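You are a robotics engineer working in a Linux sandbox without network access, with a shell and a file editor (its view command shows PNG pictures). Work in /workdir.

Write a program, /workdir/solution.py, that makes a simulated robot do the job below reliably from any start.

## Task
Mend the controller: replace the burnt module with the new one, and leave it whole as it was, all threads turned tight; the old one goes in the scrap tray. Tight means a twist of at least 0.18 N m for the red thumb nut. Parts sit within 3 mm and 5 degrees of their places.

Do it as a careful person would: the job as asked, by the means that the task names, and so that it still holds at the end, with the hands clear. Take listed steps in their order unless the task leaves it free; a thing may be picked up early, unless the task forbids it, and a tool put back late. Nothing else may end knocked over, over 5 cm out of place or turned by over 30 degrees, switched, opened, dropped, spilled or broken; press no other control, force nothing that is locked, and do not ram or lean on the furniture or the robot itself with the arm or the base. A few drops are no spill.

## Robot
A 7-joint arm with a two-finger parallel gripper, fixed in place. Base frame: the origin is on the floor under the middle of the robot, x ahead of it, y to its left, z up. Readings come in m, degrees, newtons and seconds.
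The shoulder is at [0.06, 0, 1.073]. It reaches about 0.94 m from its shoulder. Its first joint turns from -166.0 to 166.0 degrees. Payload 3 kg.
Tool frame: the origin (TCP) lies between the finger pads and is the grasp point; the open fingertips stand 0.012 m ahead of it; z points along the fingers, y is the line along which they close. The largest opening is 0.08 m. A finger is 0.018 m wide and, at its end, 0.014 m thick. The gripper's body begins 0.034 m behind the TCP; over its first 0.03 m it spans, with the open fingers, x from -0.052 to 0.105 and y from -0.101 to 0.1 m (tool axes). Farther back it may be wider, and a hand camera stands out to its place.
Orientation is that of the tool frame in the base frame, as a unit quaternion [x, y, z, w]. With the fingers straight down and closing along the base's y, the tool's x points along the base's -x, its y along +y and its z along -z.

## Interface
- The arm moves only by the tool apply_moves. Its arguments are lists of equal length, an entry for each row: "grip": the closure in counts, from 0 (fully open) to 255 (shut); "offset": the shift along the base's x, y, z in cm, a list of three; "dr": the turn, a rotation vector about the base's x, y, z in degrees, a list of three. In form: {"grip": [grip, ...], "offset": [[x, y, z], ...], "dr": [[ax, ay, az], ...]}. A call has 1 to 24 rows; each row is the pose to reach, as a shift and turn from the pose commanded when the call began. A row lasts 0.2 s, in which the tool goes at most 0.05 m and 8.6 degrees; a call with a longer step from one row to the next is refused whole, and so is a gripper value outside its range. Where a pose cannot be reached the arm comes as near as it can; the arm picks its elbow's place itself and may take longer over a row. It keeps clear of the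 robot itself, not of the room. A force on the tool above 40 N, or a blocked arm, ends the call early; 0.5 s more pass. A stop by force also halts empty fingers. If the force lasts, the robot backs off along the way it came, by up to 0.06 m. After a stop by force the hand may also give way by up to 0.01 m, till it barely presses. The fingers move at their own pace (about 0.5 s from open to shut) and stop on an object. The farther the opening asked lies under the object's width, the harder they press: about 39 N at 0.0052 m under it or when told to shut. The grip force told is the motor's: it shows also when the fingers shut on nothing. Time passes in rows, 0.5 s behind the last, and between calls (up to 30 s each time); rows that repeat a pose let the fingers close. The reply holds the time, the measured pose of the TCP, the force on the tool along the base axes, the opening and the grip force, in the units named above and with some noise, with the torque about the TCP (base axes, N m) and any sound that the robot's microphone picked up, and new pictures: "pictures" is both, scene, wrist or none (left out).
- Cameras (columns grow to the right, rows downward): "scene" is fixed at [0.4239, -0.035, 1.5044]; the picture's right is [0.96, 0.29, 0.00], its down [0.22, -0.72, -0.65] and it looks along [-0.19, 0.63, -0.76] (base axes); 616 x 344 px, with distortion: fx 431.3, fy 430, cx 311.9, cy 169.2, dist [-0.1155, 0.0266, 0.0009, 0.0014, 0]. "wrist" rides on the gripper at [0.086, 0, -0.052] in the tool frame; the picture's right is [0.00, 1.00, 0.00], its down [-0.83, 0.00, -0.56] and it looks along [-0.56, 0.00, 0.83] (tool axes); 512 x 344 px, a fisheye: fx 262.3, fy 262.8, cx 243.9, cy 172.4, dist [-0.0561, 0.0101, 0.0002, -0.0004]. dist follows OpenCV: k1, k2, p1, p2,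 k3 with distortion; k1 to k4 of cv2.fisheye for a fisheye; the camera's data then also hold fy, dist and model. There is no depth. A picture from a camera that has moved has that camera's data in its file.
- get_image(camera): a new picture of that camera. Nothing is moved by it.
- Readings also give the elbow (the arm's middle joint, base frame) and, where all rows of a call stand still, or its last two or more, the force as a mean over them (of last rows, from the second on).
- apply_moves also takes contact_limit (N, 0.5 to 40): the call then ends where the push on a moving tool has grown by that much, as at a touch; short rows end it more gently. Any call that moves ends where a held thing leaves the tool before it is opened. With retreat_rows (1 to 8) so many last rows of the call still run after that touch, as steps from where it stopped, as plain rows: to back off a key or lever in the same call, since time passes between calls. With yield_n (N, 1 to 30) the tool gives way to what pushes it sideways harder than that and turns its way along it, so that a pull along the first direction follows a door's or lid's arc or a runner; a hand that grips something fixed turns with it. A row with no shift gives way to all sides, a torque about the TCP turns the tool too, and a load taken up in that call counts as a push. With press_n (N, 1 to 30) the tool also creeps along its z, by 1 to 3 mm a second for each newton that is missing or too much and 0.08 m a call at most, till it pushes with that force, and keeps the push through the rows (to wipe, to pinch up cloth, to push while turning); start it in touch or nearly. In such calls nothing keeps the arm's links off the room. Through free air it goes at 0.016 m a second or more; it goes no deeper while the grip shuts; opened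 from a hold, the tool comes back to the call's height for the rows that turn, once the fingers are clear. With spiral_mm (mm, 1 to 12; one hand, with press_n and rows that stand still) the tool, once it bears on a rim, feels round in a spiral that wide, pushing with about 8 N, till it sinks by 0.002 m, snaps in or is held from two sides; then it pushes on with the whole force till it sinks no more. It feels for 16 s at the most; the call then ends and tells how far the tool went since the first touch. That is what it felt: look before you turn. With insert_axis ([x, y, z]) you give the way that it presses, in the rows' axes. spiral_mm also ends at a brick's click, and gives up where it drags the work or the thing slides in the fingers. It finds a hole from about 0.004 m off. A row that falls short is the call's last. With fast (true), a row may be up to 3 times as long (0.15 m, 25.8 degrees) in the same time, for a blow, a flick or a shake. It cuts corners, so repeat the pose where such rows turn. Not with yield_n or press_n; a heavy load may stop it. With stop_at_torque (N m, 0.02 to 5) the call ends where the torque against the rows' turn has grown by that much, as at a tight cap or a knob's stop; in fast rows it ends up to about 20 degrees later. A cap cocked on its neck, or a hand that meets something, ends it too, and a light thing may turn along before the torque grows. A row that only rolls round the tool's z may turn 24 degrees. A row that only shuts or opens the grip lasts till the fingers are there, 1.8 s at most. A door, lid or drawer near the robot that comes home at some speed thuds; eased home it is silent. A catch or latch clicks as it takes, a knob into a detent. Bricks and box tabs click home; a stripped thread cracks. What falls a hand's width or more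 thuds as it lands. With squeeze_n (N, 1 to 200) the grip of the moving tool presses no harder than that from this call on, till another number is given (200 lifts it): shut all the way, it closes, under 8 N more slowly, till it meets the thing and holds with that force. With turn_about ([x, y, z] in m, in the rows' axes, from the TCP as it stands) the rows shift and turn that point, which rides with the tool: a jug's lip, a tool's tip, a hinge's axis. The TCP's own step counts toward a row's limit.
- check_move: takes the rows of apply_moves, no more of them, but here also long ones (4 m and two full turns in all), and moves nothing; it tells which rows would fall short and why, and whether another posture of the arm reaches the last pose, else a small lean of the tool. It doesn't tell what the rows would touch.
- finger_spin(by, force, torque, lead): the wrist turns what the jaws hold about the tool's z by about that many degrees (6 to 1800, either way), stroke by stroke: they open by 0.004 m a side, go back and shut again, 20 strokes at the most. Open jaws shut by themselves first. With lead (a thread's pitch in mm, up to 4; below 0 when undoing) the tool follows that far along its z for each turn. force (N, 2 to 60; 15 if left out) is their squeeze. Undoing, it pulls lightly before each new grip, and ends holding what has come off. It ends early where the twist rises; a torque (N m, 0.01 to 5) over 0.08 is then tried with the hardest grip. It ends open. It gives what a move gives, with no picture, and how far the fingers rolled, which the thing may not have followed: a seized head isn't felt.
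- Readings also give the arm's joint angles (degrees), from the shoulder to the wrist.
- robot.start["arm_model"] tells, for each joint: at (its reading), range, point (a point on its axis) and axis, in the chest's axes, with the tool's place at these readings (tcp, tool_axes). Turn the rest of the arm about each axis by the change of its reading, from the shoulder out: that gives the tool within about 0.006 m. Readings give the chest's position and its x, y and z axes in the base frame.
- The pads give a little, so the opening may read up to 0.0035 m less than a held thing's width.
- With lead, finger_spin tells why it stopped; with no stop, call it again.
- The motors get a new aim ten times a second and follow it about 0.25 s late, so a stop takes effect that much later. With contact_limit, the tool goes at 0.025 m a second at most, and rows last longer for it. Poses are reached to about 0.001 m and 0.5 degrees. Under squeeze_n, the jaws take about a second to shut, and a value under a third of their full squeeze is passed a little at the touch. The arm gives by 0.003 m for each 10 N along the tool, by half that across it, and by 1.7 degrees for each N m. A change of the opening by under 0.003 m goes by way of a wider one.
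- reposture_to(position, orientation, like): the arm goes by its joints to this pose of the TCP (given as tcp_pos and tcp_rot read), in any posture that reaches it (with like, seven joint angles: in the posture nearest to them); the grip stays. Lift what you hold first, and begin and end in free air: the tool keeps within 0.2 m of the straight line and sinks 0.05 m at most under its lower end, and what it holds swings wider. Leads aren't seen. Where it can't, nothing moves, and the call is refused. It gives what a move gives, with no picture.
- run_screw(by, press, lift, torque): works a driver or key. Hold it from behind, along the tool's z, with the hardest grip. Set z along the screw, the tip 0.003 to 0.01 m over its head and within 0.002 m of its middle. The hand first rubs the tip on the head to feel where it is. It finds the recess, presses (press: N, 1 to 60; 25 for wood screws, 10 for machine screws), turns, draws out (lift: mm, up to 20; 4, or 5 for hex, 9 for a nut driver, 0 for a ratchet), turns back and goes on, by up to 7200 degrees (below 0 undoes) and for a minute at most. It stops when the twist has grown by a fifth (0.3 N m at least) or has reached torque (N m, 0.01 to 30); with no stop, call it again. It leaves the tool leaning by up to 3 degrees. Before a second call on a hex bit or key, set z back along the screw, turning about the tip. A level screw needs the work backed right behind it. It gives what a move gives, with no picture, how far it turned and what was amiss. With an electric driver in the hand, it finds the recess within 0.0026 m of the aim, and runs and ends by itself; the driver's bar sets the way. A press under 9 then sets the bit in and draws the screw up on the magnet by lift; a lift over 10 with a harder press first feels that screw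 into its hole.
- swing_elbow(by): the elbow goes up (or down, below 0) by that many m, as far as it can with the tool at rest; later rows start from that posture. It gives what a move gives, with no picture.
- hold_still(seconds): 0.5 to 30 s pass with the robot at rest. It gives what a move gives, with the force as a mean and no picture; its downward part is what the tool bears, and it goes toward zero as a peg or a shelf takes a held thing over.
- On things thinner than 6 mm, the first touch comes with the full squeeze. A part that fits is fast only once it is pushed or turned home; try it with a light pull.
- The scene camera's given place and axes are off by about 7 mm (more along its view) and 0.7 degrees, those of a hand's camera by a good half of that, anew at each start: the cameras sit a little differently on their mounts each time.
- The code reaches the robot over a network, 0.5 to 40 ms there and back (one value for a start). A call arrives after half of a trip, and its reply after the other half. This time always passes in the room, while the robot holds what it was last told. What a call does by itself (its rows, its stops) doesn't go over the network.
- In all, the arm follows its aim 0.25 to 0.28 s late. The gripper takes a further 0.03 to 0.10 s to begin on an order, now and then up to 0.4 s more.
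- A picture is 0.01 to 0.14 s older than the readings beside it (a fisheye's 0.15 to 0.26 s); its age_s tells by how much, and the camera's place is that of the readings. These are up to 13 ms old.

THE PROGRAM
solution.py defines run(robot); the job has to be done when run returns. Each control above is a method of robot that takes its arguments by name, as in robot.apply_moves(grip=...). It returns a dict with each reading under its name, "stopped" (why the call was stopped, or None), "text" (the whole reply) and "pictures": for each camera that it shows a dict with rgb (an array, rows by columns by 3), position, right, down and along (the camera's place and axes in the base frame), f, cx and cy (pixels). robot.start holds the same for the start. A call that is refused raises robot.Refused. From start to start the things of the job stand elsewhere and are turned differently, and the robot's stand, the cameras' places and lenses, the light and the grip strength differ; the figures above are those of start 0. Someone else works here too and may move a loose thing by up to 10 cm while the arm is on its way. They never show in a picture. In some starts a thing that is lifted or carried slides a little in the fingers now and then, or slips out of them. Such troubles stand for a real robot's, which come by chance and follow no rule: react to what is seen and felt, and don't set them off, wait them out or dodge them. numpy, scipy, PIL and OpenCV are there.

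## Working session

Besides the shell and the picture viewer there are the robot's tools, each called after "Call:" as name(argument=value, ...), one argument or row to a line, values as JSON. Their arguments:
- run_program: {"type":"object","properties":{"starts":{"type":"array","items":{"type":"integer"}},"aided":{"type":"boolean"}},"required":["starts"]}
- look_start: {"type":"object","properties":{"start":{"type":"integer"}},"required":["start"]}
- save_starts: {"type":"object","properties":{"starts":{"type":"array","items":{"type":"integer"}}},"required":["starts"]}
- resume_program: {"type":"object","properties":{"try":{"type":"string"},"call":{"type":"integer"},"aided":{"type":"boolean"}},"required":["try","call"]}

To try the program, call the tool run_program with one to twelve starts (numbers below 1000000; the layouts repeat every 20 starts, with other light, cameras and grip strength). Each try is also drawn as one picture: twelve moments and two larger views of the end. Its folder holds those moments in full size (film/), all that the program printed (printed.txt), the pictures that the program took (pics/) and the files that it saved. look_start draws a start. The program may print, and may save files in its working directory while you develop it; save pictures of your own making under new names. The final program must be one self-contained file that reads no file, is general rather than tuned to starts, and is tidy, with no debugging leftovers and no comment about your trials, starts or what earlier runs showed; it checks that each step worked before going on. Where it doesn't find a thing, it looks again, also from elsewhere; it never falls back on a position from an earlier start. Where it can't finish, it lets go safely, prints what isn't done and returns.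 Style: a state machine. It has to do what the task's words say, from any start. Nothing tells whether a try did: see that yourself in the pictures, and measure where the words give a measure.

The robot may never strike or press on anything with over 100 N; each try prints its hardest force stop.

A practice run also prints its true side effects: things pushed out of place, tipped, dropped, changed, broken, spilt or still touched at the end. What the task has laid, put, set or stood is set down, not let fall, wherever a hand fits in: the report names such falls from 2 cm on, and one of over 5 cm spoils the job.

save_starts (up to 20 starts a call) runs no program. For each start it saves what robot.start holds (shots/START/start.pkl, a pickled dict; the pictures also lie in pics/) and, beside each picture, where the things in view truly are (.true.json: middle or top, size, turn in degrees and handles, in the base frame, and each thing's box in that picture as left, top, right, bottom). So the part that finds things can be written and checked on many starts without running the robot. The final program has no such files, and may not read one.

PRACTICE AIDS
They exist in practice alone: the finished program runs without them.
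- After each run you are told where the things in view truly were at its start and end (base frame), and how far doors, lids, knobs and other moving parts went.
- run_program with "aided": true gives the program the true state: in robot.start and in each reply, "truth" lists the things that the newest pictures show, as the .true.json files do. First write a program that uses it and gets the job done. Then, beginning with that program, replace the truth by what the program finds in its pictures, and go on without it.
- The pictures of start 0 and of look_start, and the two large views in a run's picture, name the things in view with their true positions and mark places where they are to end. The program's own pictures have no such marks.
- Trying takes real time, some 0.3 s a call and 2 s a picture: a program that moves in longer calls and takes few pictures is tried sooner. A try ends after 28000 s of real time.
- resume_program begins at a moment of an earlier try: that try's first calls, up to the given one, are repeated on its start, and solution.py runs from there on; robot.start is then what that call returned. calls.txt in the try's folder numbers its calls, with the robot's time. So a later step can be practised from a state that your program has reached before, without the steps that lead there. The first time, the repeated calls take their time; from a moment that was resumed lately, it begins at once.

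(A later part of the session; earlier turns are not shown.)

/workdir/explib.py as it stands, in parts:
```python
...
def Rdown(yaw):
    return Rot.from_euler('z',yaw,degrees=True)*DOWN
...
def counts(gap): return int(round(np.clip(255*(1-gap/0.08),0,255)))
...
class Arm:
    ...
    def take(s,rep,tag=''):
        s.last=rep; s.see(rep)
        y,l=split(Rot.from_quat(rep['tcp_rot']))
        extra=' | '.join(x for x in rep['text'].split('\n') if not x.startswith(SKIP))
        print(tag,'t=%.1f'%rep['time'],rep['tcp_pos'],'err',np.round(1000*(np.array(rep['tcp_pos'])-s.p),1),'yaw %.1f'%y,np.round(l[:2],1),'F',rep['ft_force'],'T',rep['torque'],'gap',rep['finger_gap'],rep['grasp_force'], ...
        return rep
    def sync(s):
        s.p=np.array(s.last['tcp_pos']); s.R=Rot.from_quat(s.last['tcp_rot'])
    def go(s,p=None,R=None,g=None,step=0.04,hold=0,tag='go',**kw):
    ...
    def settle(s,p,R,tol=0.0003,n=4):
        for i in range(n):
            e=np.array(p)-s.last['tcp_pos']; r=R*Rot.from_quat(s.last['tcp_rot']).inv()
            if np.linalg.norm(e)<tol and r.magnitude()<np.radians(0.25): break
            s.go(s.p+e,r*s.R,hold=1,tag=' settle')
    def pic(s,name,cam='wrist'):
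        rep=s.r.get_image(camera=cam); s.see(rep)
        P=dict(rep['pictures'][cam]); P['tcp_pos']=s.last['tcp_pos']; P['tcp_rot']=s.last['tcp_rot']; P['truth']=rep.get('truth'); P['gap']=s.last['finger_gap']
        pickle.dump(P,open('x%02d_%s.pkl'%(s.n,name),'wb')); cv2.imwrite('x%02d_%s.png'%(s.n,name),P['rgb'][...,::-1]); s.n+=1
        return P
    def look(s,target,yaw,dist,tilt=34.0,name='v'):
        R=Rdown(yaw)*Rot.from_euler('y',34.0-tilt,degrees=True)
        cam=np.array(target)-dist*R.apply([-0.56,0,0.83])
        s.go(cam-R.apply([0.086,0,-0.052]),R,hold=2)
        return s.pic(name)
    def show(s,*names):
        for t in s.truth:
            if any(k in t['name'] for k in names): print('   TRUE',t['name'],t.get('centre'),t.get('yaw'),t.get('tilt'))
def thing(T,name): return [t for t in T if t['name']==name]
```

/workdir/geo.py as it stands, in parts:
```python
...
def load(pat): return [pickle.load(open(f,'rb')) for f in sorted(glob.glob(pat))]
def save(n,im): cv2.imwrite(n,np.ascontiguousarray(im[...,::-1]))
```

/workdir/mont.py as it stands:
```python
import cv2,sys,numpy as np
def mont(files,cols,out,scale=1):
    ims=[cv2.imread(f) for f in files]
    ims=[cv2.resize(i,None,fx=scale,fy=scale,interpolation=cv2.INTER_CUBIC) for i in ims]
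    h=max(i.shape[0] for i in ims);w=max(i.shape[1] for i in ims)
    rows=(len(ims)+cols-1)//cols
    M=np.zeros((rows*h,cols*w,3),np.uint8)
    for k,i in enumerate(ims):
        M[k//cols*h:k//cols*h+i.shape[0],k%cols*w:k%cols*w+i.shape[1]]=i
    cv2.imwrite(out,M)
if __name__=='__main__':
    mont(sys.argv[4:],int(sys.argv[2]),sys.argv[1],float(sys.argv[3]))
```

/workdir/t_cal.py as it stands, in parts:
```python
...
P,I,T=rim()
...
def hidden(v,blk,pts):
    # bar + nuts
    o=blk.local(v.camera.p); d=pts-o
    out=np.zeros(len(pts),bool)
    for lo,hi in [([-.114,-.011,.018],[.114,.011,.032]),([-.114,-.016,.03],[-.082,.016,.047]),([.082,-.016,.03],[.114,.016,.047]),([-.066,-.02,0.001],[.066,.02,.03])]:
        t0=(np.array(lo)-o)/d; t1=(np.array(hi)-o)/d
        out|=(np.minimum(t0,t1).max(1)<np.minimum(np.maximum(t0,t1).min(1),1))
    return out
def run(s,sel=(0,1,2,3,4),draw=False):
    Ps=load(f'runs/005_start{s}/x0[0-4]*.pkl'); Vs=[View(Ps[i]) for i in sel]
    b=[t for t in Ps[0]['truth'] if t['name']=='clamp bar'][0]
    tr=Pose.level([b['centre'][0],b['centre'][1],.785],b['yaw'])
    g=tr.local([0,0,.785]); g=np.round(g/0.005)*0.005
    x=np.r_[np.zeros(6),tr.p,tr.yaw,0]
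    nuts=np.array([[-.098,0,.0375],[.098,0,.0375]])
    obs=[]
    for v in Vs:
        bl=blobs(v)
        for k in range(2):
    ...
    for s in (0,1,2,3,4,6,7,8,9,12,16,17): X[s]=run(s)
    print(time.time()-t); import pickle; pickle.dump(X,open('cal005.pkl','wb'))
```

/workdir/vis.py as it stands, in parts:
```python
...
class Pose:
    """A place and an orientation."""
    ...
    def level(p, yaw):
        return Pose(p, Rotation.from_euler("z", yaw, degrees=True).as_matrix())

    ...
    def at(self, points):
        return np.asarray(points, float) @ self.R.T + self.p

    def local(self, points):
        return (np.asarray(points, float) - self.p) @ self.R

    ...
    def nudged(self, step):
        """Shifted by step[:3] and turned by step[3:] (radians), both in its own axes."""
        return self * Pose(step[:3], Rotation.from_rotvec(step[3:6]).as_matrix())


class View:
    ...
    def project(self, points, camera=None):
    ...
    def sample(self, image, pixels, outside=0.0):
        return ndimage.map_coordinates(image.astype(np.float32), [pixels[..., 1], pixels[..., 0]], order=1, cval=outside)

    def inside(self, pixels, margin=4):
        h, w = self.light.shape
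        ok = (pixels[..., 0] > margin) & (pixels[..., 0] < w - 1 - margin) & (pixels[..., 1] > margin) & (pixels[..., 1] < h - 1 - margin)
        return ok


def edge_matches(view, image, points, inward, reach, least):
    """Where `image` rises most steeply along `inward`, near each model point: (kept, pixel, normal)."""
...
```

```bash
cd /workdir; cat > t_cal2.py <<'E'
from t_cal import *
import pickle
X=pickle.load(open('cal005.pkl','rb'))
def screws(v,blk):
    out=[]
    for sx in(-1,1):
        for sy in(-1,1):
            c=np.array([sx*.105,sy*.04,0.])
            if hidden(v,blk,c+np.array([[0,0,0],[.003,0,0],[-.003,0,0],[0,.003,0],[0,-.003,0]])).any() or not v.inside(v.project(blk.at(c)),8): continue
            c0=c.copy()
            g=np.stack(np.meshgrid(*[np.linspace(-.005,.005,41)]*2),-1); g=np.concatenate([g,0*g[...,:1]],-1); r=np.linalg.norm(g,axis=-1)
            for it in range(3):
                im=np.exp(v.sample(v.light,v.project(blk.at(c+g)))); bg=np.median(im[(r>.004)&(r<.005)])
                w=np.clip(1-im/bg-0.08,0,0.15)*(r<.004)
                if w.sum()<3: break
                c=c+(g*w[...,None]).sum((0,1))/w.sum()
            else: out.append((c0,v.project(blk.at(c))))
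    return out
for s,x in X.items():
    Ps=load(f'runs/005_start{s}/x0[0-4]*.pkl'); Vs=[View(P,x[:6]) for P in Ps]
    b=[t for t in Ps[0]['truth'] if t['name']=='clamp bar'][0]
    tr=Pose.level([b['centre'][0],b['centre'][1],.785],b['yaw']); g=np.round(tr.local([0,0,.785])/0.005)*0.005
    ex=Pose.level([0,0,0],b['yaw']).at(-g*[1,1,0])+[0,0,.785]
    blk=Pose.level(x[6:9],x[9]); E=[];S=[]
    for v in Vs:
        k,px,n=edge_matches(v,v.light*0.5-v.green*1.5,blk.at(P),(I@blk.R.T,T@blk.R.T),2,0.05)
        k&=~hidden(v,blk,P); E.append((v,P[k],px[k],n[k])); sc_=screws(v,blk); S.append((v,np.array([a for a,_ in sc_]),np.array([a for _,a in sc_])))
    def setk(x):
        for v in Vs: v.focal=np.array([262.3,262.8])*(1+x[11]); v.centre=np.array([243.9,172.4])+x[12:14]; v.dist=np.array([-0.0561+x[14],0.0101,0.0002,-0.0004])
    def re(x):
        blk=Pose.level(x[6:9],x[9]); setk(x)
        return np.concatenate([np.sum((v.project(blk.at(p),v.nominal.nudged(x[:6]))-px)*n,1)-x[10] for v,p,px,n in E])
    def rs(x):
        blk=Pose.level(x[6:9],x[9]); setk(x)
        return np.concatenate([(v.project(blk.at(p),v.nominal.nudged(x[:6]))-px).ravel() for v,p,px in S])
    for free in (0,1):
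        y=least_squares(lambda x:np.r_[re(x)*0.4,rs(x),x[11:]*np.array([1,.001,.001,1])*(1e-2 if free else 1e5)],np.r_[x,0,0,0,0],x_scale=np.r_[[1e-3]*9,0.1,1,1e-3,1,1,1e-3],loss='soft_l1',f_scale=0.3).x
        print('%2d'%s,y[:3]*1e3,np.degrees(y[3:6]),'blk err',(y[6:9]-ex)*1e3,'%.2f'%(y[9]-b['yaw']),'edge %.2f screw rms %.2f'%(np.median(abs(re(y))),np.std(rs(y))),y[11:]*[100,1,1,100])
E
python3 t_cal2.py
```

```text
 0 [ 1.13 -3.36 -0.58] [ 0.19 -0.11  0.07] blk err [ 0.08  0.23 -0.52] -0.25 edge 0.21 screw rms 0.28 [ 0.  0.  0. -0.]
 0 [ 1.14 -3.2   0.4 ] [-0.73 -0.07  0.09] blk err [ 0.13  0.26 -0.62] -0.27 edge 0.18 screw rms 0.24 [ 0.3   0.2   4.24 -2.27]
 1 [ 1.68 -1.05 -1.62] [-0.42  0.42  0.21] blk err [ 0.49  0.4  -0.23] 0.06 edge 0.22 screw rms 0.36 [ 0. -0.  0. -0.]
 1 [ 1.56 -0.93 -1.23] [-1.09  0.04  0.22] blk err [ 0.54  0.43 -0.29] 0.04 edge 0.22 screw rms 0.29 [ 0.45 -1.73  3.03 -1.92]
 2 [-0.87  4.    8.92] [0.12 0.59 0.13] blk err [-0.05 -0.56 -1.05] -0.02 edge 0.16 screw rms 0.31 [ 0. -0.  0. -0.]
 2 [-1.21  4.2   8.49] [-0.57 -0.02  0.09] blk err [-0.01 -0.5  -1.29] 0.01 edge 0.15 screw rms 0.23 [ 0.77 -3.04  3.29 -1.47]
 3 [-1.42 -0.62  4.56] [-0.16 -0.25 -0.25] blk err [-0.1  -0.33  0.4 ] -0.20 edge 0.18 screw rms 0.28 [ 0. -0.  0. -0.]
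 3 [-1.81 -0.21  3.3 ] [-1.23 -0.9  -0.26] blk err [-0.07 -0.25  0.11] -0.20 edge 0.19 screw rms 0.28 [ 0.89 -3.29  5.18 -0.94]
 4 [-1.66  1.36 -3.71] [ 0.06 -0.06  0.07] blk err [0.18 0.69 2.64] -0.19 edge 0.26 screw rms 0.50 [-0.  0.  0. -0.]
 4 [-1.76  2.31 -2.81] [-1.49 -0.09  0.03] blk err [0.23 0.79 2.86] -0.14 edge 0.20 screw rms 0.45 [-0.27 -0.21  7.6  -0.5 ]
 6 [ 1.99 -1.42 -0.93] [-0.43  0.24  0.3 ] blk err [ 0.61 -0.43 -0.03] -0.05 edge 0.14 screw rms 0.30 [ 0. -0.  0. -0.]
 6 [ 1.81 -1.06 -1.45] [-1.32 -0.01  0.29] blk err [ 0.66 -0.39 -0.14] -0.04 edge 0.13 screw rms 0.26 [ 0.52 -1.29  4.28 -0.95]
 7 [-0.39 -0.71 -2.75] [-0.13  0.29 -0.15] blk err [ 0.36  0.34 -0.35] -0.13 edge 0.13 screw rms 0.30 [ 0. -0.  0. -0.]
 7 [-0.43 -0.5  -3.6 ] [-0.95  0.14 -0.14] blk err [ 0.43  0.38 -0.55] -0.13 edge 0.15 screw rms 0.25 [ 0.87 -0.67  3.83 -1.57]
 8 [ 0.98 -0.26 -4.33] [-0.22 -0.02 -0.17] blk err [-1.04  0.03 -0.96] 0.07 edge 0.20 screw rms 0.39 [ 0. -0.  0. -0.]
 8 [ 0.57 -0.35 -4.46] [-0.32 -0.4  -0.17] blk err [-1.04  0.11 -1.14] 0.08 edge 0.21 screw rms 0.33 [ 0.6  -2.1   0.34 -1.41]
 9 [-1.83 -4.03 -8.68] [-0.32  0.2   0.03] blk err [-0.98 -0.32 -0.37] 0.08 edge 0.15 screw rms 0.29 [ 0. -0.  0. -0.]
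 9 [-1.84 -3.89 -9.09] [-1.06  0.16  0.04] blk err [-0.92 -0.32 -0.52] 0.08 edge 0.14 screw rms 0.23 [ 0.67 -0.15  3.41 -1.69]
12 [-2.72  0.21 -7.26] [ 0.32  0.09 -0.02] blk err [-0.21  0.3   0.26] -0.02 edge 0.26 screw rms 0.41 [ 0. -0.  0. -0.]
12 [-2.9   0.53 -7.26] [-0.73 -0.17 -0.05] blk err [-0.16  0.37  0.03] 0.02 edge 0.25 screw rms 0.40 [ 0.84 -1.3   4.96 -2.62]
16 [-0.68  9.14 -4.53] [ 0.51 -0.38  0.33] blk err [ 0.83 -0.44  2.6 ] -0.14 edge 0.21 screw rms 0.38 [-0. -0.  0. -0.]
16 [-1.23 10.19 -5.63] [-1.19 -1.15  0.37] blk err [ 0.83 -0.37  2.55] -0.20 edge 0.17 screw rms 0.36 [ 0.25 -3.89  8.55  0.56]
17 [ 0.64 -1.75  2.92] [-0.41  0.28 -0.32] blk err [ 0.38 -0.32  0.16] -0.13 edge 0.16 screw rms 0.29 [ 0. -0.  0. -0.]
17 [ 0.48 -1.38  2.72] [-1.31 -0.05 -0.32] blk err [ 0.42 -0.27  0.05] -0.13 edge 0.15 screw rms 0.26 [ 0.44 -1.63  4.33 -1.1 ]
```

```bash
cd /workdir; cat > dbg.py <<'E'
import numpy as np, cv2
from geo import load,save
def box_edges(lo,hi):
    c=np.array([[x,y,z] for x in (lo[0],hi[0]) for y in (lo[1],hi[1]) for z in (lo[2],hi[2])])
    return [(c[i],c[j]) for i in range(8) for j in range(i+1,8) if bin(i^j).count('1')==1]
def crop(v,centre,half,scale,boxes=(),pose=None,col=(255,255,0)):
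    x,y=np.round(v.project(np.array(centre))).astype(int)
    M=np.array([[scale,0,(half-x)*scale],[0,scale,(half-y)*scale]],float)
    im=cv2.warpAffine(v.rgb,M,(int(2*half*scale),int(2*half*scale)),flags=cv2.INTER_CUBIC)
    im=(255*(im/255.)**0.7).astype(np.uint8)
    for lo,hi in boxes:
        for a,b in box_edges(lo,hi):
            p=v.project(pose.at(np.linspace(a,b,8)))*scale+M[:,2]
            cv2.polylines(im,[np.round(p*16).astype(np.int32)],False,col,1,cv2.LINE_AA,4)
    return im
def tile(ims,cols):
    ims=list(ims)
    while len(ims)%cols: ims.append(np.zeros_like(ims[0]))
    return np.vstack([np.hstack(ims[i:i+cols]) for i in range(0,len(ims),cols)])
E
python3 - <<'E'
from vis import *
from dbg import *
import pickle
X=pickle.load(open('cal005.pkl','rb'))
ims=[]
for s in (3,):
    x=X[s]; blk=Pose.level(x[6:9],x[9]); Ps=load(f'runs/005_start{s}/x0[1-4]*.pkl')
    bx=[([-.0185,-.0255,0],[.0185,.0255,.004]),([-.0155,-.0225,0.004],[.0155,.0225,.004]),([-.013,-.018,.003],[.013,.018,.02]),([-.0105,-.0145,.02],[-.0042,-.0145,.028]),([.0042,-.0145,.02],[.0105,-.0145,.028]),([-.0032,.0145,.02],[.0032,.0145,.028])]
    for P in Ps:
        v=View(P,x[:6]); p=blk*Pose([-.05,0,0])
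        ims.append(crop(v,p.at([0,0,.01]),55,4.2)); ims.append(crop(v,p.at([0,0,.01]),55,4.2,bx,p))
for s in (17,):
    x=X[s]; Ps=load(f'runs/005_start{s}/x0[67]*.pkl')
    t=[t for t in Ps[0]['truth'] if t['name']=='new module'][0]; p=Pose.level(np.array(t['centre'])-[0,0,.014],t['yaw'])
    for P in Ps:
        v=View(P,x[:6]); ims.append(crop(v,p.at([0,0,.01]),33,7)); ims.append(crop(v,p.at([0,0,.01]),33,7,bx[2:]+[([-.014,-.021,0],[.014,.021,.003])],p))
save('v/a.png',tile(ims,4))
E
```

```text
(no output)
```

View /workdir/v/a.png

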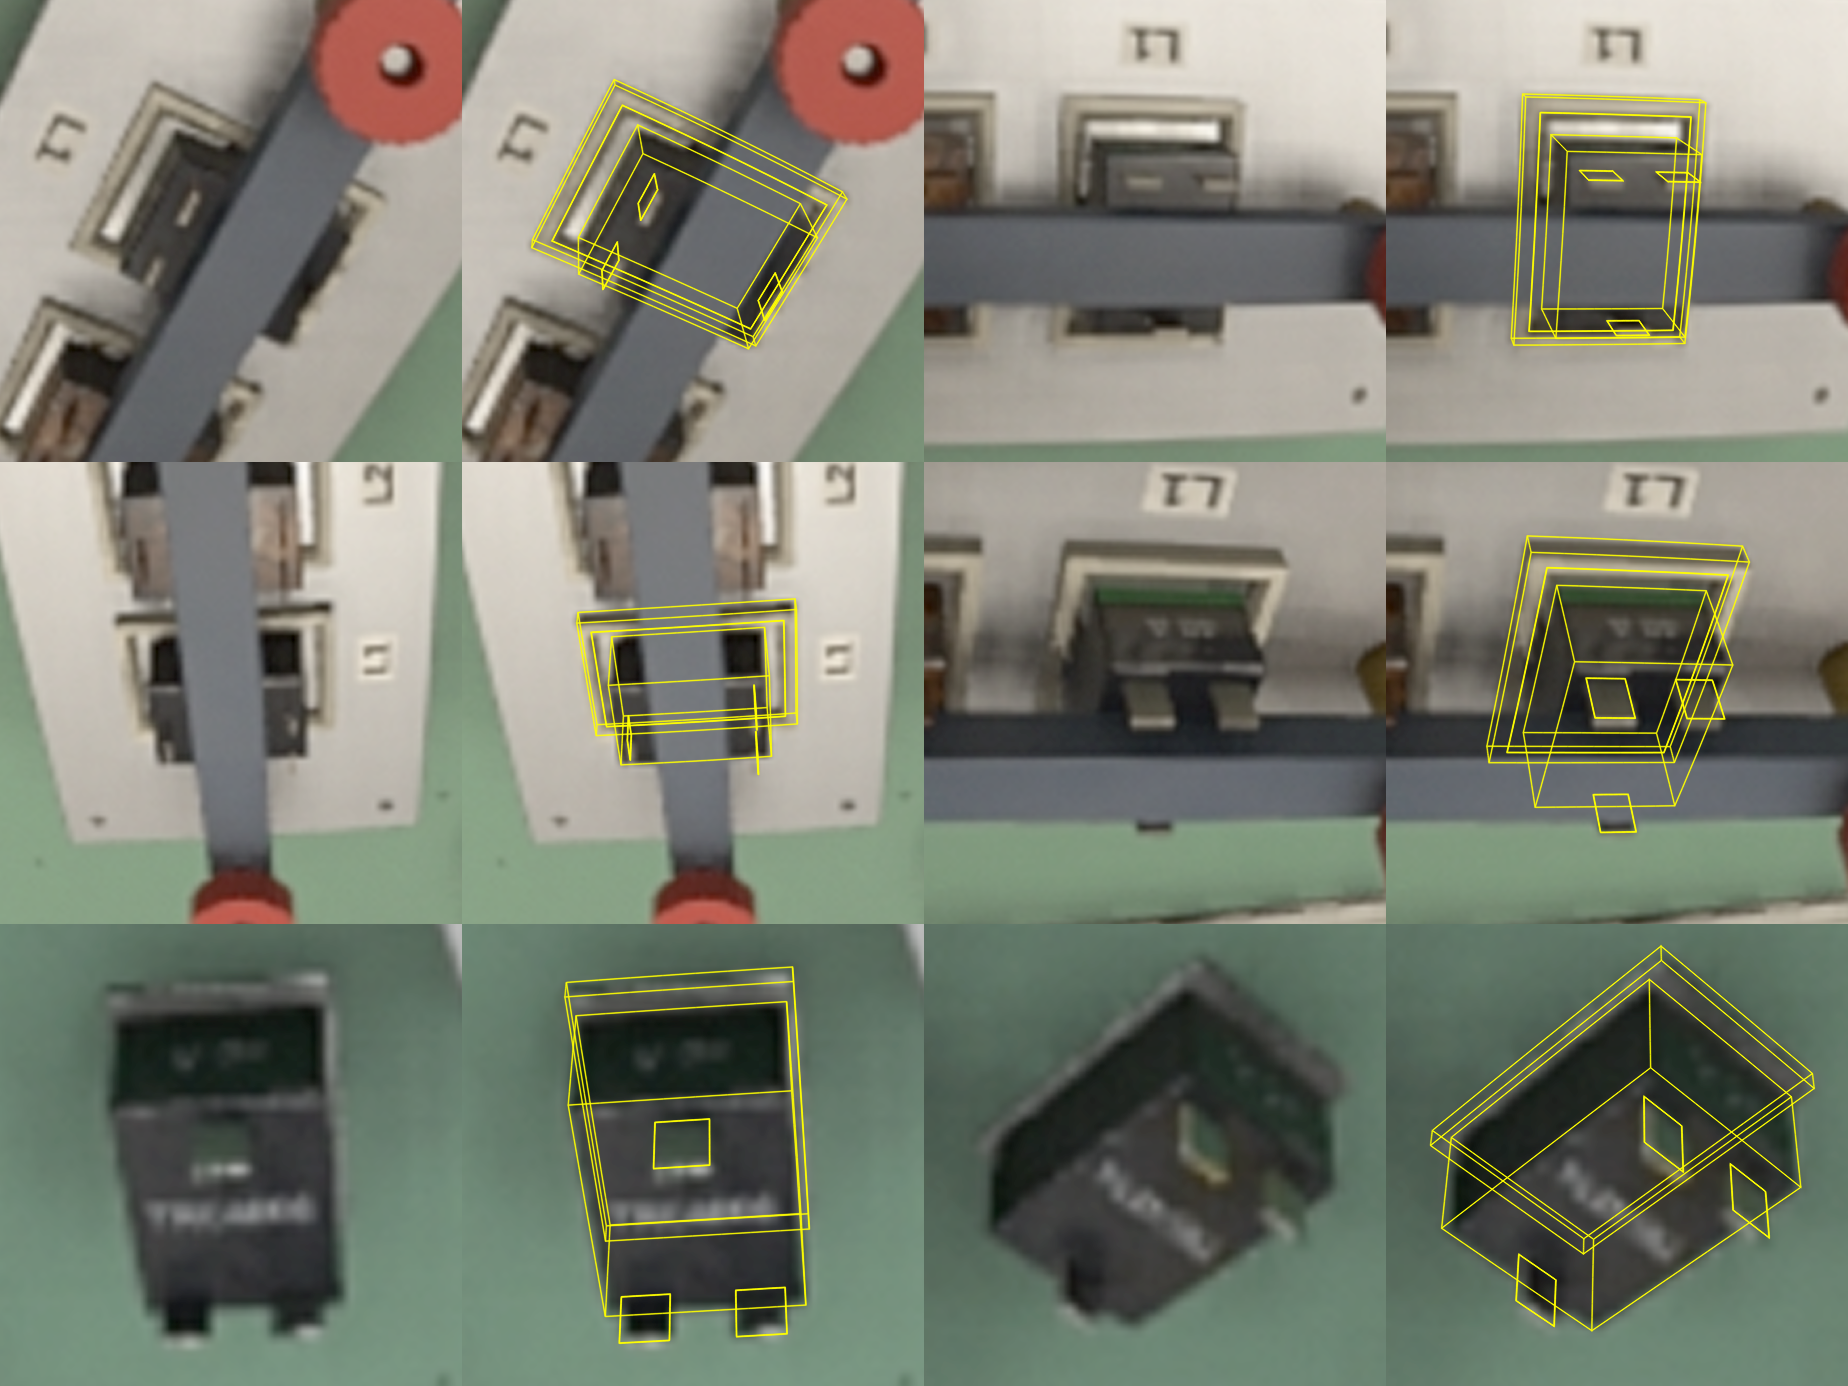

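```bash
cd /workdir; sed -i "s/        print(tag,'t=%.1f'/        log(tag,'t=%.1f'/; s/: print('   TRUE'/: log('   TRUE'/" explib.py; cat >> explib.py <<'E'
def log(*a):
    with open('log.txt','a') as f: print(*a,file=f)
E
cat explib.py > solution.py; cat >> solution.py <<'E'
def run(robot):
    a=Arm(robot)
    yaw=-45; c=np.array([0.3571,0.5975,0])
    u=np.array([np.cos(np.radians(yaw)),np.sin(np.radians(yaw)),0]); n=np.array([-u[1],u[0],0])
    B=lambda x,y,z: c+x*u+y*n+[0,0,z]
    R=Rdown(yaw+90); Rb=Rdown(yaw+180)
    def pick(p,R,gap,name):
        a.go(p+[0,0,0.06],R,g=counts(gap),hold=2); a.pic(name+'_above')
        a.go(p+[0,0,0.015],step=0.02); a.go(p,step=0.005,contact_limit=5,hold=1); a.pic(name+'_at')
        a.go(g=255,hold=1); a.pic(name+'_held')
    def put(p,gap,name):
        a.go(p+[0,0,0.008],step=0.02,hold=1); a.pic(name+'_over')
        a.go(p-[0,0,0.006],step=0.002,contact_limit=4); a.pic(name+'_down')
        a.go(g=counts(gap),hold=1); a.go(a.p+[0,0,0.05],hold=2); a.pic(name+'_left'); a.show('bar','new','burnt','nut')
    pick(B(0.025,0,0.818),Rb,0.028,'bar')
    a.go(B(0.025,0,0.848),step=0.01,hold=4); a.pic('bar_up'); a.show('bar')
    a.go(B(0.025,-0.035,0.848),step=0.02)
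    put(B(0.025,-0.035,0.813),0.026,'bar')
    pick(B(0,0,0.806),R,0.037,'old')
    a.go(B(0,0,0.85),step=0.01,hold=4); a.pic('old_up')
    a.go([0.334,0.444,0.85],hold=2); a.pic('old_carry')
    put(np.array([0.334,0.444,0.765]),0.04,'old')
    a.go(a.p+[0,0,0.07])
    a.look(B(0,0,0.79),yaw+90,0.17,20,'empty')
    Rm=Rdown(-159+270)
    m=np.array([0.195,0.744,0.761])
    a.go(m+[0,0,0.12],Rm)
    pick(m,Rm,0.045,'new')
    a.go(m+[0,0,0.09],step=0.02,hold=2); a.pic('new_up')
    a.go(B(0,0,0.85),Rdown(yaw+270),hold=2); a.pic('new_carry')
    put(B(0,0,0.806),0.036,'new')
E
```

```text
(no output)
```

Call:
resume_program(
  try="004_start5",
  call=71,
  aided=true,
)

```text
start 5: the program ran to its end; ended at 496 s after 57 calls; force stops 0; side effects: none; picture: runs/006_start5/film.png
truly, at the start (base frame, m): power module middle [0.322, 0.633, 0.799], turned -45.0 degrees; new module middle [0.195, 0.744, 0.754], turned -159.0 degrees; power module middle [0.392, 0.562, 0.799], turned -45.0 degrees; clamp bar middle [0.357, 0.598, 0.81], turned -45.0 degrees; red thumb nut middle [0.288, 0.667, 0.822], turned -45.0 degrees; red thumb nut middle [0.426, 0.528, 0.822], turned -45.0 degrees; burnt module middle [0.357, 0.598, 0.799], turned -45.0 degrees; scrap tray top [0.334, 0.444, 0.744], turned -53.0 degrees; scrap tray middle [0.334, 0.444, 0.752], turned -53.0 degrees; pink foam pad middle [0.148, 0.629, 0.746], turned -42.0 degrees; heater controller block middle [0.357, 0.598, 0.782], turned -45.0 degrees
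truly, at the end (base frame, m): power module middle [0.322, 0.633, 0.799], turned -45.0 degrees; new module middle [0.357, 0.598, 0.799], turned -45.0 degrees; power module middle [0.393, 0.563, 0.799], turned -45.0 degrees; clamp bar middle [0.333, 0.575, 0.805], turned -45.0 degrees; red thumb nut middle [0.265, 0.642, 0.792], turned -47.0 degrees; red thumb nut middle [0.403, 0.505, 0.792], turned 134.0 degrees; burnt module middle [0.333, 0.444, 0.758], turned -45.0 degrees; heater controller block middle [0.358, 0.598, 0.782], turned -45.0 degrees; scrap tray middle [0.334, 0.444, 0.752], turned -53.0 degrees; pink foam pad middle [0.148, 0.629, 0.746], turned -42.0 degrees; leaflet middle [0.538, 0.8, 0.873], turned -39.0 degrees; orange plug middle [0.113, 0.843, 0.746], turned -45.0 degrees; orange lead middle [0.022, 0.785, 0.743]; orange plug middle [0.079, 0.877, 0.746], turned -45.0 degrees
```

```bash
cd /workdir; d=$(ls -d runs/006*); echo $d; cat $d/log.txt | cut -c1-260 | sed 's/the force on the tool changed.*//';  python3 mont.py v/a.png 5 0.75 $d/x*.png; ls $d/x*.png | xargs -n1 basename | tr '\n' ' '
```

```text
runs/006_start5
go t=444.2 [0.3756, 0.5804, 0.8755] err [ 0.8  0.6 -2.5] yaw 135.0 [ 0.1 -0. ] F [0.1, 0.1, -0.9] T [0.01, -0.01, 0.01] gap 0.0278 0.1 q3,7 31.0 -58.5 mean force: [0.3, -0.23, -0.13]
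go t=445.4 [0.375, 0.583, 0.8312] err [ 0.2  3.2 -1.8] yaw 135.0 [ 0.1 -0. ] F [-0.8, 0.2, 0.5] T [0.04, 0.0, 0.01] gap 0.0278 0.0 q3,7 28.8 -56.9 
go t=446.9 [0.377, 0.5806, 0.8155] err [ 2.2  0.8 -2.5] yaw 135.0 [ 0. -0.] F [-0.7, 1.5, 0.0] T [-0.01, -0.02, 0.03] gap 0.0278 0.0 q3,7 27.9 -56.7 
go t=448.0 [0.3763, 0.5804, 0.8152] err [ 1.5  0.6 -2.8] yaw 135.1 [ 0. -0.] F [-2.2, -1.8, -0.7] T [0.01, -0.01, 0.04] gap 0.0159 41.8 q3,7 28.0 -56.7 mean force: [-1.5, -1.04, 0.03]
go t=450.2 [0.3768, 0.5803, 0.8458] err [ 2.   0.5 -2.2] yaw 135.0 [-0.  -0.1] F [-0.4, 0.1, -3.3] T [-0.05, -0.03, -0.01] gap 0.0159 42.0 q3,7 29.5 -57.5 mean force: [-0.33, -0.12, -2.69]
   TRUE clamp bar [0.358, 0.599, 0.841] -45.0 1
go t=451.2 [0.3502, 0.5544, 0.846] err [ 0.2 -0.7 -2. ] yaw 135.0 [ 0.1 -0.1] F [0.5, -0.8, -3.1] T [-0.07, -0.03, 0.0] gap 0.0159 42.1 q3,7 30.5 -55.7 
go t=452.3 [0.3505, 0.5556, 0.8189] err [ 0.5  0.5 -2.1] yaw 135.0 [ 0.1 -0.1] F [0.4, -0.5, -2.7] T [-0.06, -0.03, 0.01] gap 0.0159 41.3 q3,7 28.8 -54.6 
go t=454.4 [0.3511, 0.5563, 0.8103] err [1.1 1.2 3.3] yaw 135.0 [ 0. -0.] F [0.4, 0.1, -2.7] T [0.0, -0.02, -0.02] gap 0.0159 41.7 q3,7 28.3 -54.3 stopped in row 8: 
go t=455.6 [0.3512, 0.5552, 0.8104] err [ 0.1 -1.1  0.1] yaw 135.0 [ 0. -0.] F [0.5, 0.0, 0.4] T [-0.02, -0.01, -0.02] gap 0.0258 0.1 q3,7 28.3 -54.3 mean force: [-0.14, -0.09, -0.03]
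go t=456.9 [0.349, 0.5559, 0.8616] err [-2.1 -0.4  1.3] yaw 135.0 [ 0. -0.] F [0.7, 0.2, -0.1] T [0.02, 0.0, 0.01] gap 0.0258 0.0 q3,7 31.6 -56.3 mean force: [0.03, 0.05, 0.38]
   TRUE new module [0.195, 0.744, 0.754] -159.0 0
   TRUE clamp bar [0.333, 0.575, 0.805] -45.0 0
   TRUE red thumb nut [0.265, 0.642, 0.792] -47.0 0
   TRUE red thumb nut [0.403, 0.505, 0.792] 134.0 0
   TRUE burnt module [0.357, 0.598, 0.799] -45.0 0
go t=460.3 [0.3571, 0.5972, 0.8665] err [ 0.  -0.3  0.5] yaw 45.0 [-0.2  0.2] F [0.0, -0.4, -0.2] T [0.03, 0.07, 0.0] gap 0.0366 0.0 q3,7 15.0 25.7 mean force: [-0.2, 0.14, 0.24]
go t=461.4 [0.3568, 0.5954, 0.8233] err [-0.3 -2.1  2.3] yaw 45.2 [-0.2  0.2] F [-0.7, 0.8, 0.7] T [-0.01, -0.02, 0.02] gap 0.0366 0.0 q3,7 13.9 26.4 
go t=462.9 [0.3583, 0.5973, 0.8069] err [ 1.2 -0.2  0.9] yaw 45.0 [-0.2  0.2] F [-0.5, 0.9, -0.1] T [0.01, -0.01, 0.0] gap 0.0366 0.1 q3,7 13.5 26.6 
go t=464.1 [0.3581, 0.5974, 0.8069] err [ 1.  -0.1  0.9] yaw 45.0 [-0.2  0.2] F [-0.8, 0.4, -0.3] T [0.01, -0.01, -0.02] gap 0.0251 41.8 q3,7 13.5 26.6 mean force: [-0.47, 0.48, 0.12]
go t=466.5 [0.3583, 0.5986, 0.8501] err [1.2 1.1 0.1] yaw 45.0 [-0.2  0.2] F [0.1, -0.3, -1.7] T [0.02, 0.02, 0.02] gap 0.0251 41.7 q3,7 14.6 25.9 mean force: [-0.14, -0.09, -0.49]
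go t=468.2 [0.3341, 0.4411, 0.8487] err [ 0.1 -2.9 -1.3] yaw 45.0 [-0.2  0.2] F [1.0, -0.5, -1.6] T [-0.03, 0.01, 0.01] gap 0.0251 41.7 q3,7 16.1 19.9 mean force: [-0.09, -0.42, -0.58]
go t=469.8 [0.3329, 0.4455, 0.7705] err [-1.1  1.5 -2.5] yaw 45.2 [-0.1  0.1] F [0.3, -0.3, -0.6] T [0.04, 0.0, -0.02] gap 0.0251 42.1 q3,7 11.5 24.5 
go t=471.6 [0.333, 0.4438, 0.7658] err [-1.  -0.2  6.8] yaw 45.2 [-0.1  0.1] F [-1.3, -0.2, 0.7] T [0.02, -0.02, -0.03] gap 0.0251 41.8 q3,7 11.2 24.6 stopped in row 6: 
go t=472.8 [0.3343, 0.4438, 0.7657] err [ 1.3  0.  -0.1] yaw 45.2 [-0.1  0.1] F [0.1, -0.1, -1.0] T [0.0, 0.04, 0.01] gap 0.04 0.1 q3,7 11.2 24.5 mean force: [0.07, 0.07, 0.15]
go t=474.1 [0.3329, 0.4427, 0.818] err [-0.1 -1.1  2.2] yaw 45.0 [-0.2  0.2] F [0.3, 0.1, 0.1] T [0.01, 0.0, 0.01] gap 0.04 0.0 q3,7 14.7 22.0 mean force: [0.08, -0.28, 0.65]
   TRUE new module [0.195, 0.744, 0.754] -159.0 0
   TRUE clamp bar [0.333, 0.575, 0.805] -45.0 0
   TRUE red thumb nut [0.265, 0.642, 0.792] -47.0 0
   TRUE red thumb nut [0.403, 0.505, 0.792] 134.0 0
   TRUE burnt module [0.333, 0.444, 0.758] -45.0 0
go t=475.1 [0.3318, 0.4415, 0.885] err [-1.2 -2.3 -0.8] yaw 45.2 [-0.2  0.2] F [0.7, 0.0, -0.4] T [0.03, 0.03, 0.0] gap 0.04 0.1 q3,7 18.2 18.2 
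go t=477.0 [0.3674, 0.605, 0.8779] err [ 1.4 -1.4 -0.8] yaw 44.9 [-9.9  9.5] F [-0.2, -0.6, -0.5] T [0.01, 0.0, 0.0] gap 0.04 0.1 q3,7 17.6 22.3 mean force: [0.51, 0.88, 0.4]
go t=479.4 [0.1959, 0.746, 0.8805] err [ 0.9  2.  -0.5] yaw 111.1 [-0.  -0.4] F [-0.4, 0.4, 1.0] T [0.03, 0.01, -0.01] gap 0.04 0.1 q3,7 27.3 -20.1 
go t=480.7 [0.1948, 0.7444, 0.818] err [-0.2  0.4 -3. ] yaw 111.1 [0.1 0.2] F [-0.6, -0.2, -0.4] T [-0.02, 0.01, 0.01] gap 0.045 0.0 q3,7 25.9 -19.7 mean force: [-0.45, 0.19, -0.26]
go t=481.9 [0.1954, 0.7434, 0.7768] err [ 0.4 -0.6  0.8] yaw 111.1 [0.1 0.1] F [-0.6, 0.1, 0.5] T [0.02, 0.0, -0.03] gap 0.045 0.1 q3,7 24.7 -19.6 
go t=483.4 [0.1955, 0.744, 0.7597] err [ 0.5  0.  -1.3] yaw 111.1 [0.1 0.1] F [-0.6, 0.2, 0.4] T [-0.02, 0.0, 0.0] gap 0.045 0.1 q3,7 24.1 -19.7 
go t=484.6 [0.1956, 0.7441, 0.7598] err [ 0.6  0.1 -1.2] yaw 111.1 [0.1 0.2] F [-0.2, -0.3, -0.4] T [0.0, 0.0, 0.01] gap 0.0255 42.5 q3,7 24.2 -19.7 mean force: [-0.16, -0.15, -0.21]
go t=486.5 [0.1964, 0.7428, 0.8481] err [ 1.4 -1.2 -2.9] yaw 111.1 [0.1 0.2] F [-0.6, 1.0, -0.3] T [0.0, -0.01, -0.02] gap 0.0255 42.6 q3,7 26.4 -20.1 mean force: [0.33, -0.41, -0.2]
go t=490.7 [0.3575, 0.5982, 0.8496] err [ 0.4  0.7 -0.4] yaw -135.0 [-0.1  0.2] F [1.3, 0.7, 0.2] T [-0.01, -0.03, -0.03] gap 0.0255 41.8 q3,7 45.2 -137.8 mean force: [0.21, 0.0, -0.57]
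go t=491.8 [0.3564, 0.5977, 0.8142] err [-0.7  0.2  0.2] yaw -135.0 [-0.1  0.2] F [0.3, -0.2, -0.6] T [0.0, 0.0, 0.03] gap 0.0255 42.2 q3,7 42.8 -136.6 
go t=493.9 [0.3575, 0.5977, 0.8049] err [0.4 0.2 4.9] yaw -135.1 [0.  0.3] F [-1.5, 1.5, -0.3] T [0.04, 0.05, -0.06] gap 0.0255 42.2 q3,7 42.2 -136.5 stopped in row 8: 
go t=494.9 [0.3585, 0.5964, 0.805] err [ 1.  -1.3  0.1] yaw -135.1 [0.  0.3] F [-0.2, 0.5, 0.3] T [0.01, 0.0, -0.02] gap 0.0363 0.1 q3,7 42.2 -136.5 mean force: [-0.27, 0.3, -0.2]
go t=496.2 [0.3602, 0.5989, 0.8553] err [2.7 1.2 0.4] yaw -135.1 [0.  0.3] F [-0.7, 0.4, -0.1] T [-0.01, -0.02, 0.01] gap 0.0363 0.0 q3,7 45.4 -138.2 mean force: [0.0, -0.22, 0.23]
   TRUE new module [0.357, 0.598, 0.799] -45.0 0
   TRUE clamp bar [0.333, 0.575, 0.805] -45.0 0
   TRUE red thumb nut [0.265, 0.642, 0.792] -47.0 0
   TRUE red thumb nut [0.403, 0.505, 0.792] 134.0 0
   TRUE burnt module [0.333, 0.444, 0.758] -45.0 0
x00_bar_above.png x01_bar_at.png x02_bar_held.png x03_bar_up.png x04_bar_over.png x05_bar_down.png x06_bar_left.png x07_old_above.png x08_old_at.png x09_old_held.png x10_old_up.png x11_old_carry.png x12_old_over.png x13_old_down.png x14_old_left.png x15_empty.png x16_new_above.png x17_new_at.png x18_new_held.png x19_new_up.png x20_new_carry.png x21_new_over.png x22_new_down.png x23_new_left.png 
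```

View /workdir/v/a.png

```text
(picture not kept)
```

```bash
cd /workdir; tail -2 runs/006_start5/calls.txt; cat explib.py > solution.py; cat >> solution.py <<'E'
def run(robot):
    a=Arm(robot)
    yaw=-45; c=np.array([0.3577,0.5980,0])
    u=np.array([np.cos(np.radians(yaw)),np.sin(np.radians(yaw)),0]); n=np.array([-u[1],u[0],0])
    B=lambda x,y,z: c+x*u+y*n+[0,0,z]
    R=Rdown(yaw+90); Rb=Rdown(yaw+180)
    def pick(p,R,gap,name):
        a.go(p+[0,0,0.06],R,g=counts(gap),hold=2); a.pic(name+'_above')
        a.go(p+[0,0,0.012],step=0.02); a.go(p,step=0.004,contact_limit=5,hold=1); a.settle(p,R,0.0006,2)
        a.go(g=255,hold=1); a.pic(name+'_held')
    pick(B(0.025,-0.034,0.811),Rb,0.024,'bar')
    a.go(B(0.025,-0.034,0.840),step=0.01)
    a.go(B(0.025,0,0.836),step=0.01); a.settle(B(0.025,0,0.836),Rb,0.0005); a.pic('bar_over'); a.show('bar')
    a.go(B(0.025,0,0.810),step=0.002,contact_limit=4); a.pic('bar_down'); a.show('bar')
    if a.p[2]>0.82:
        a.go(None,hold=3,press_n=6,spiral_mm=3); a.pic('bar_spiral'); a.show('bar')
    a.go(g=counts(0.026),hold=1); a.go(a.p+[0,0,0.04],hold=1); a.show('bar')
    for k,sg in enumerate((-1,1)):
        pick(B(sg*0.098,-0.034,0.800),R,0.04,'nut')
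        a.go(B(sg*0.098,-0.034,0.848),step=0.02)
        off=0.002*k
        a.go(B(sg*0.098+off,0,0.845),step=0.02); a.settle(B(sg*0.098+off,0,0.845),R,0.0005); a.pic('nut_over'); a.show('nut')
        a.go(B(sg*0.098+off,0,0.830),step=0.002,contact_limit=3); a.pic('nut_down'); a.show('nut')
        a.go(None,hold=3,press_n=6,spiral_mm=3); a.pic('nut_spiral'); a.show('nut')
        for i in range(5):
            rep=robot.finger_spin(by=1800,lead=1.5,force=20,torque=0.25)
            a.take(rep,'spin'); a.sync(); log(rep['text'][-300:])
            a.pic('spun'); a.show('nut')
            if rep['stopped']: break
        a.g=counts(0.045)
        a.go(hold=1); a.go(a.p+[0,0,0.04])
E
```

```text
127 496.2 s apply_moves
128 496.2 s get_image
```

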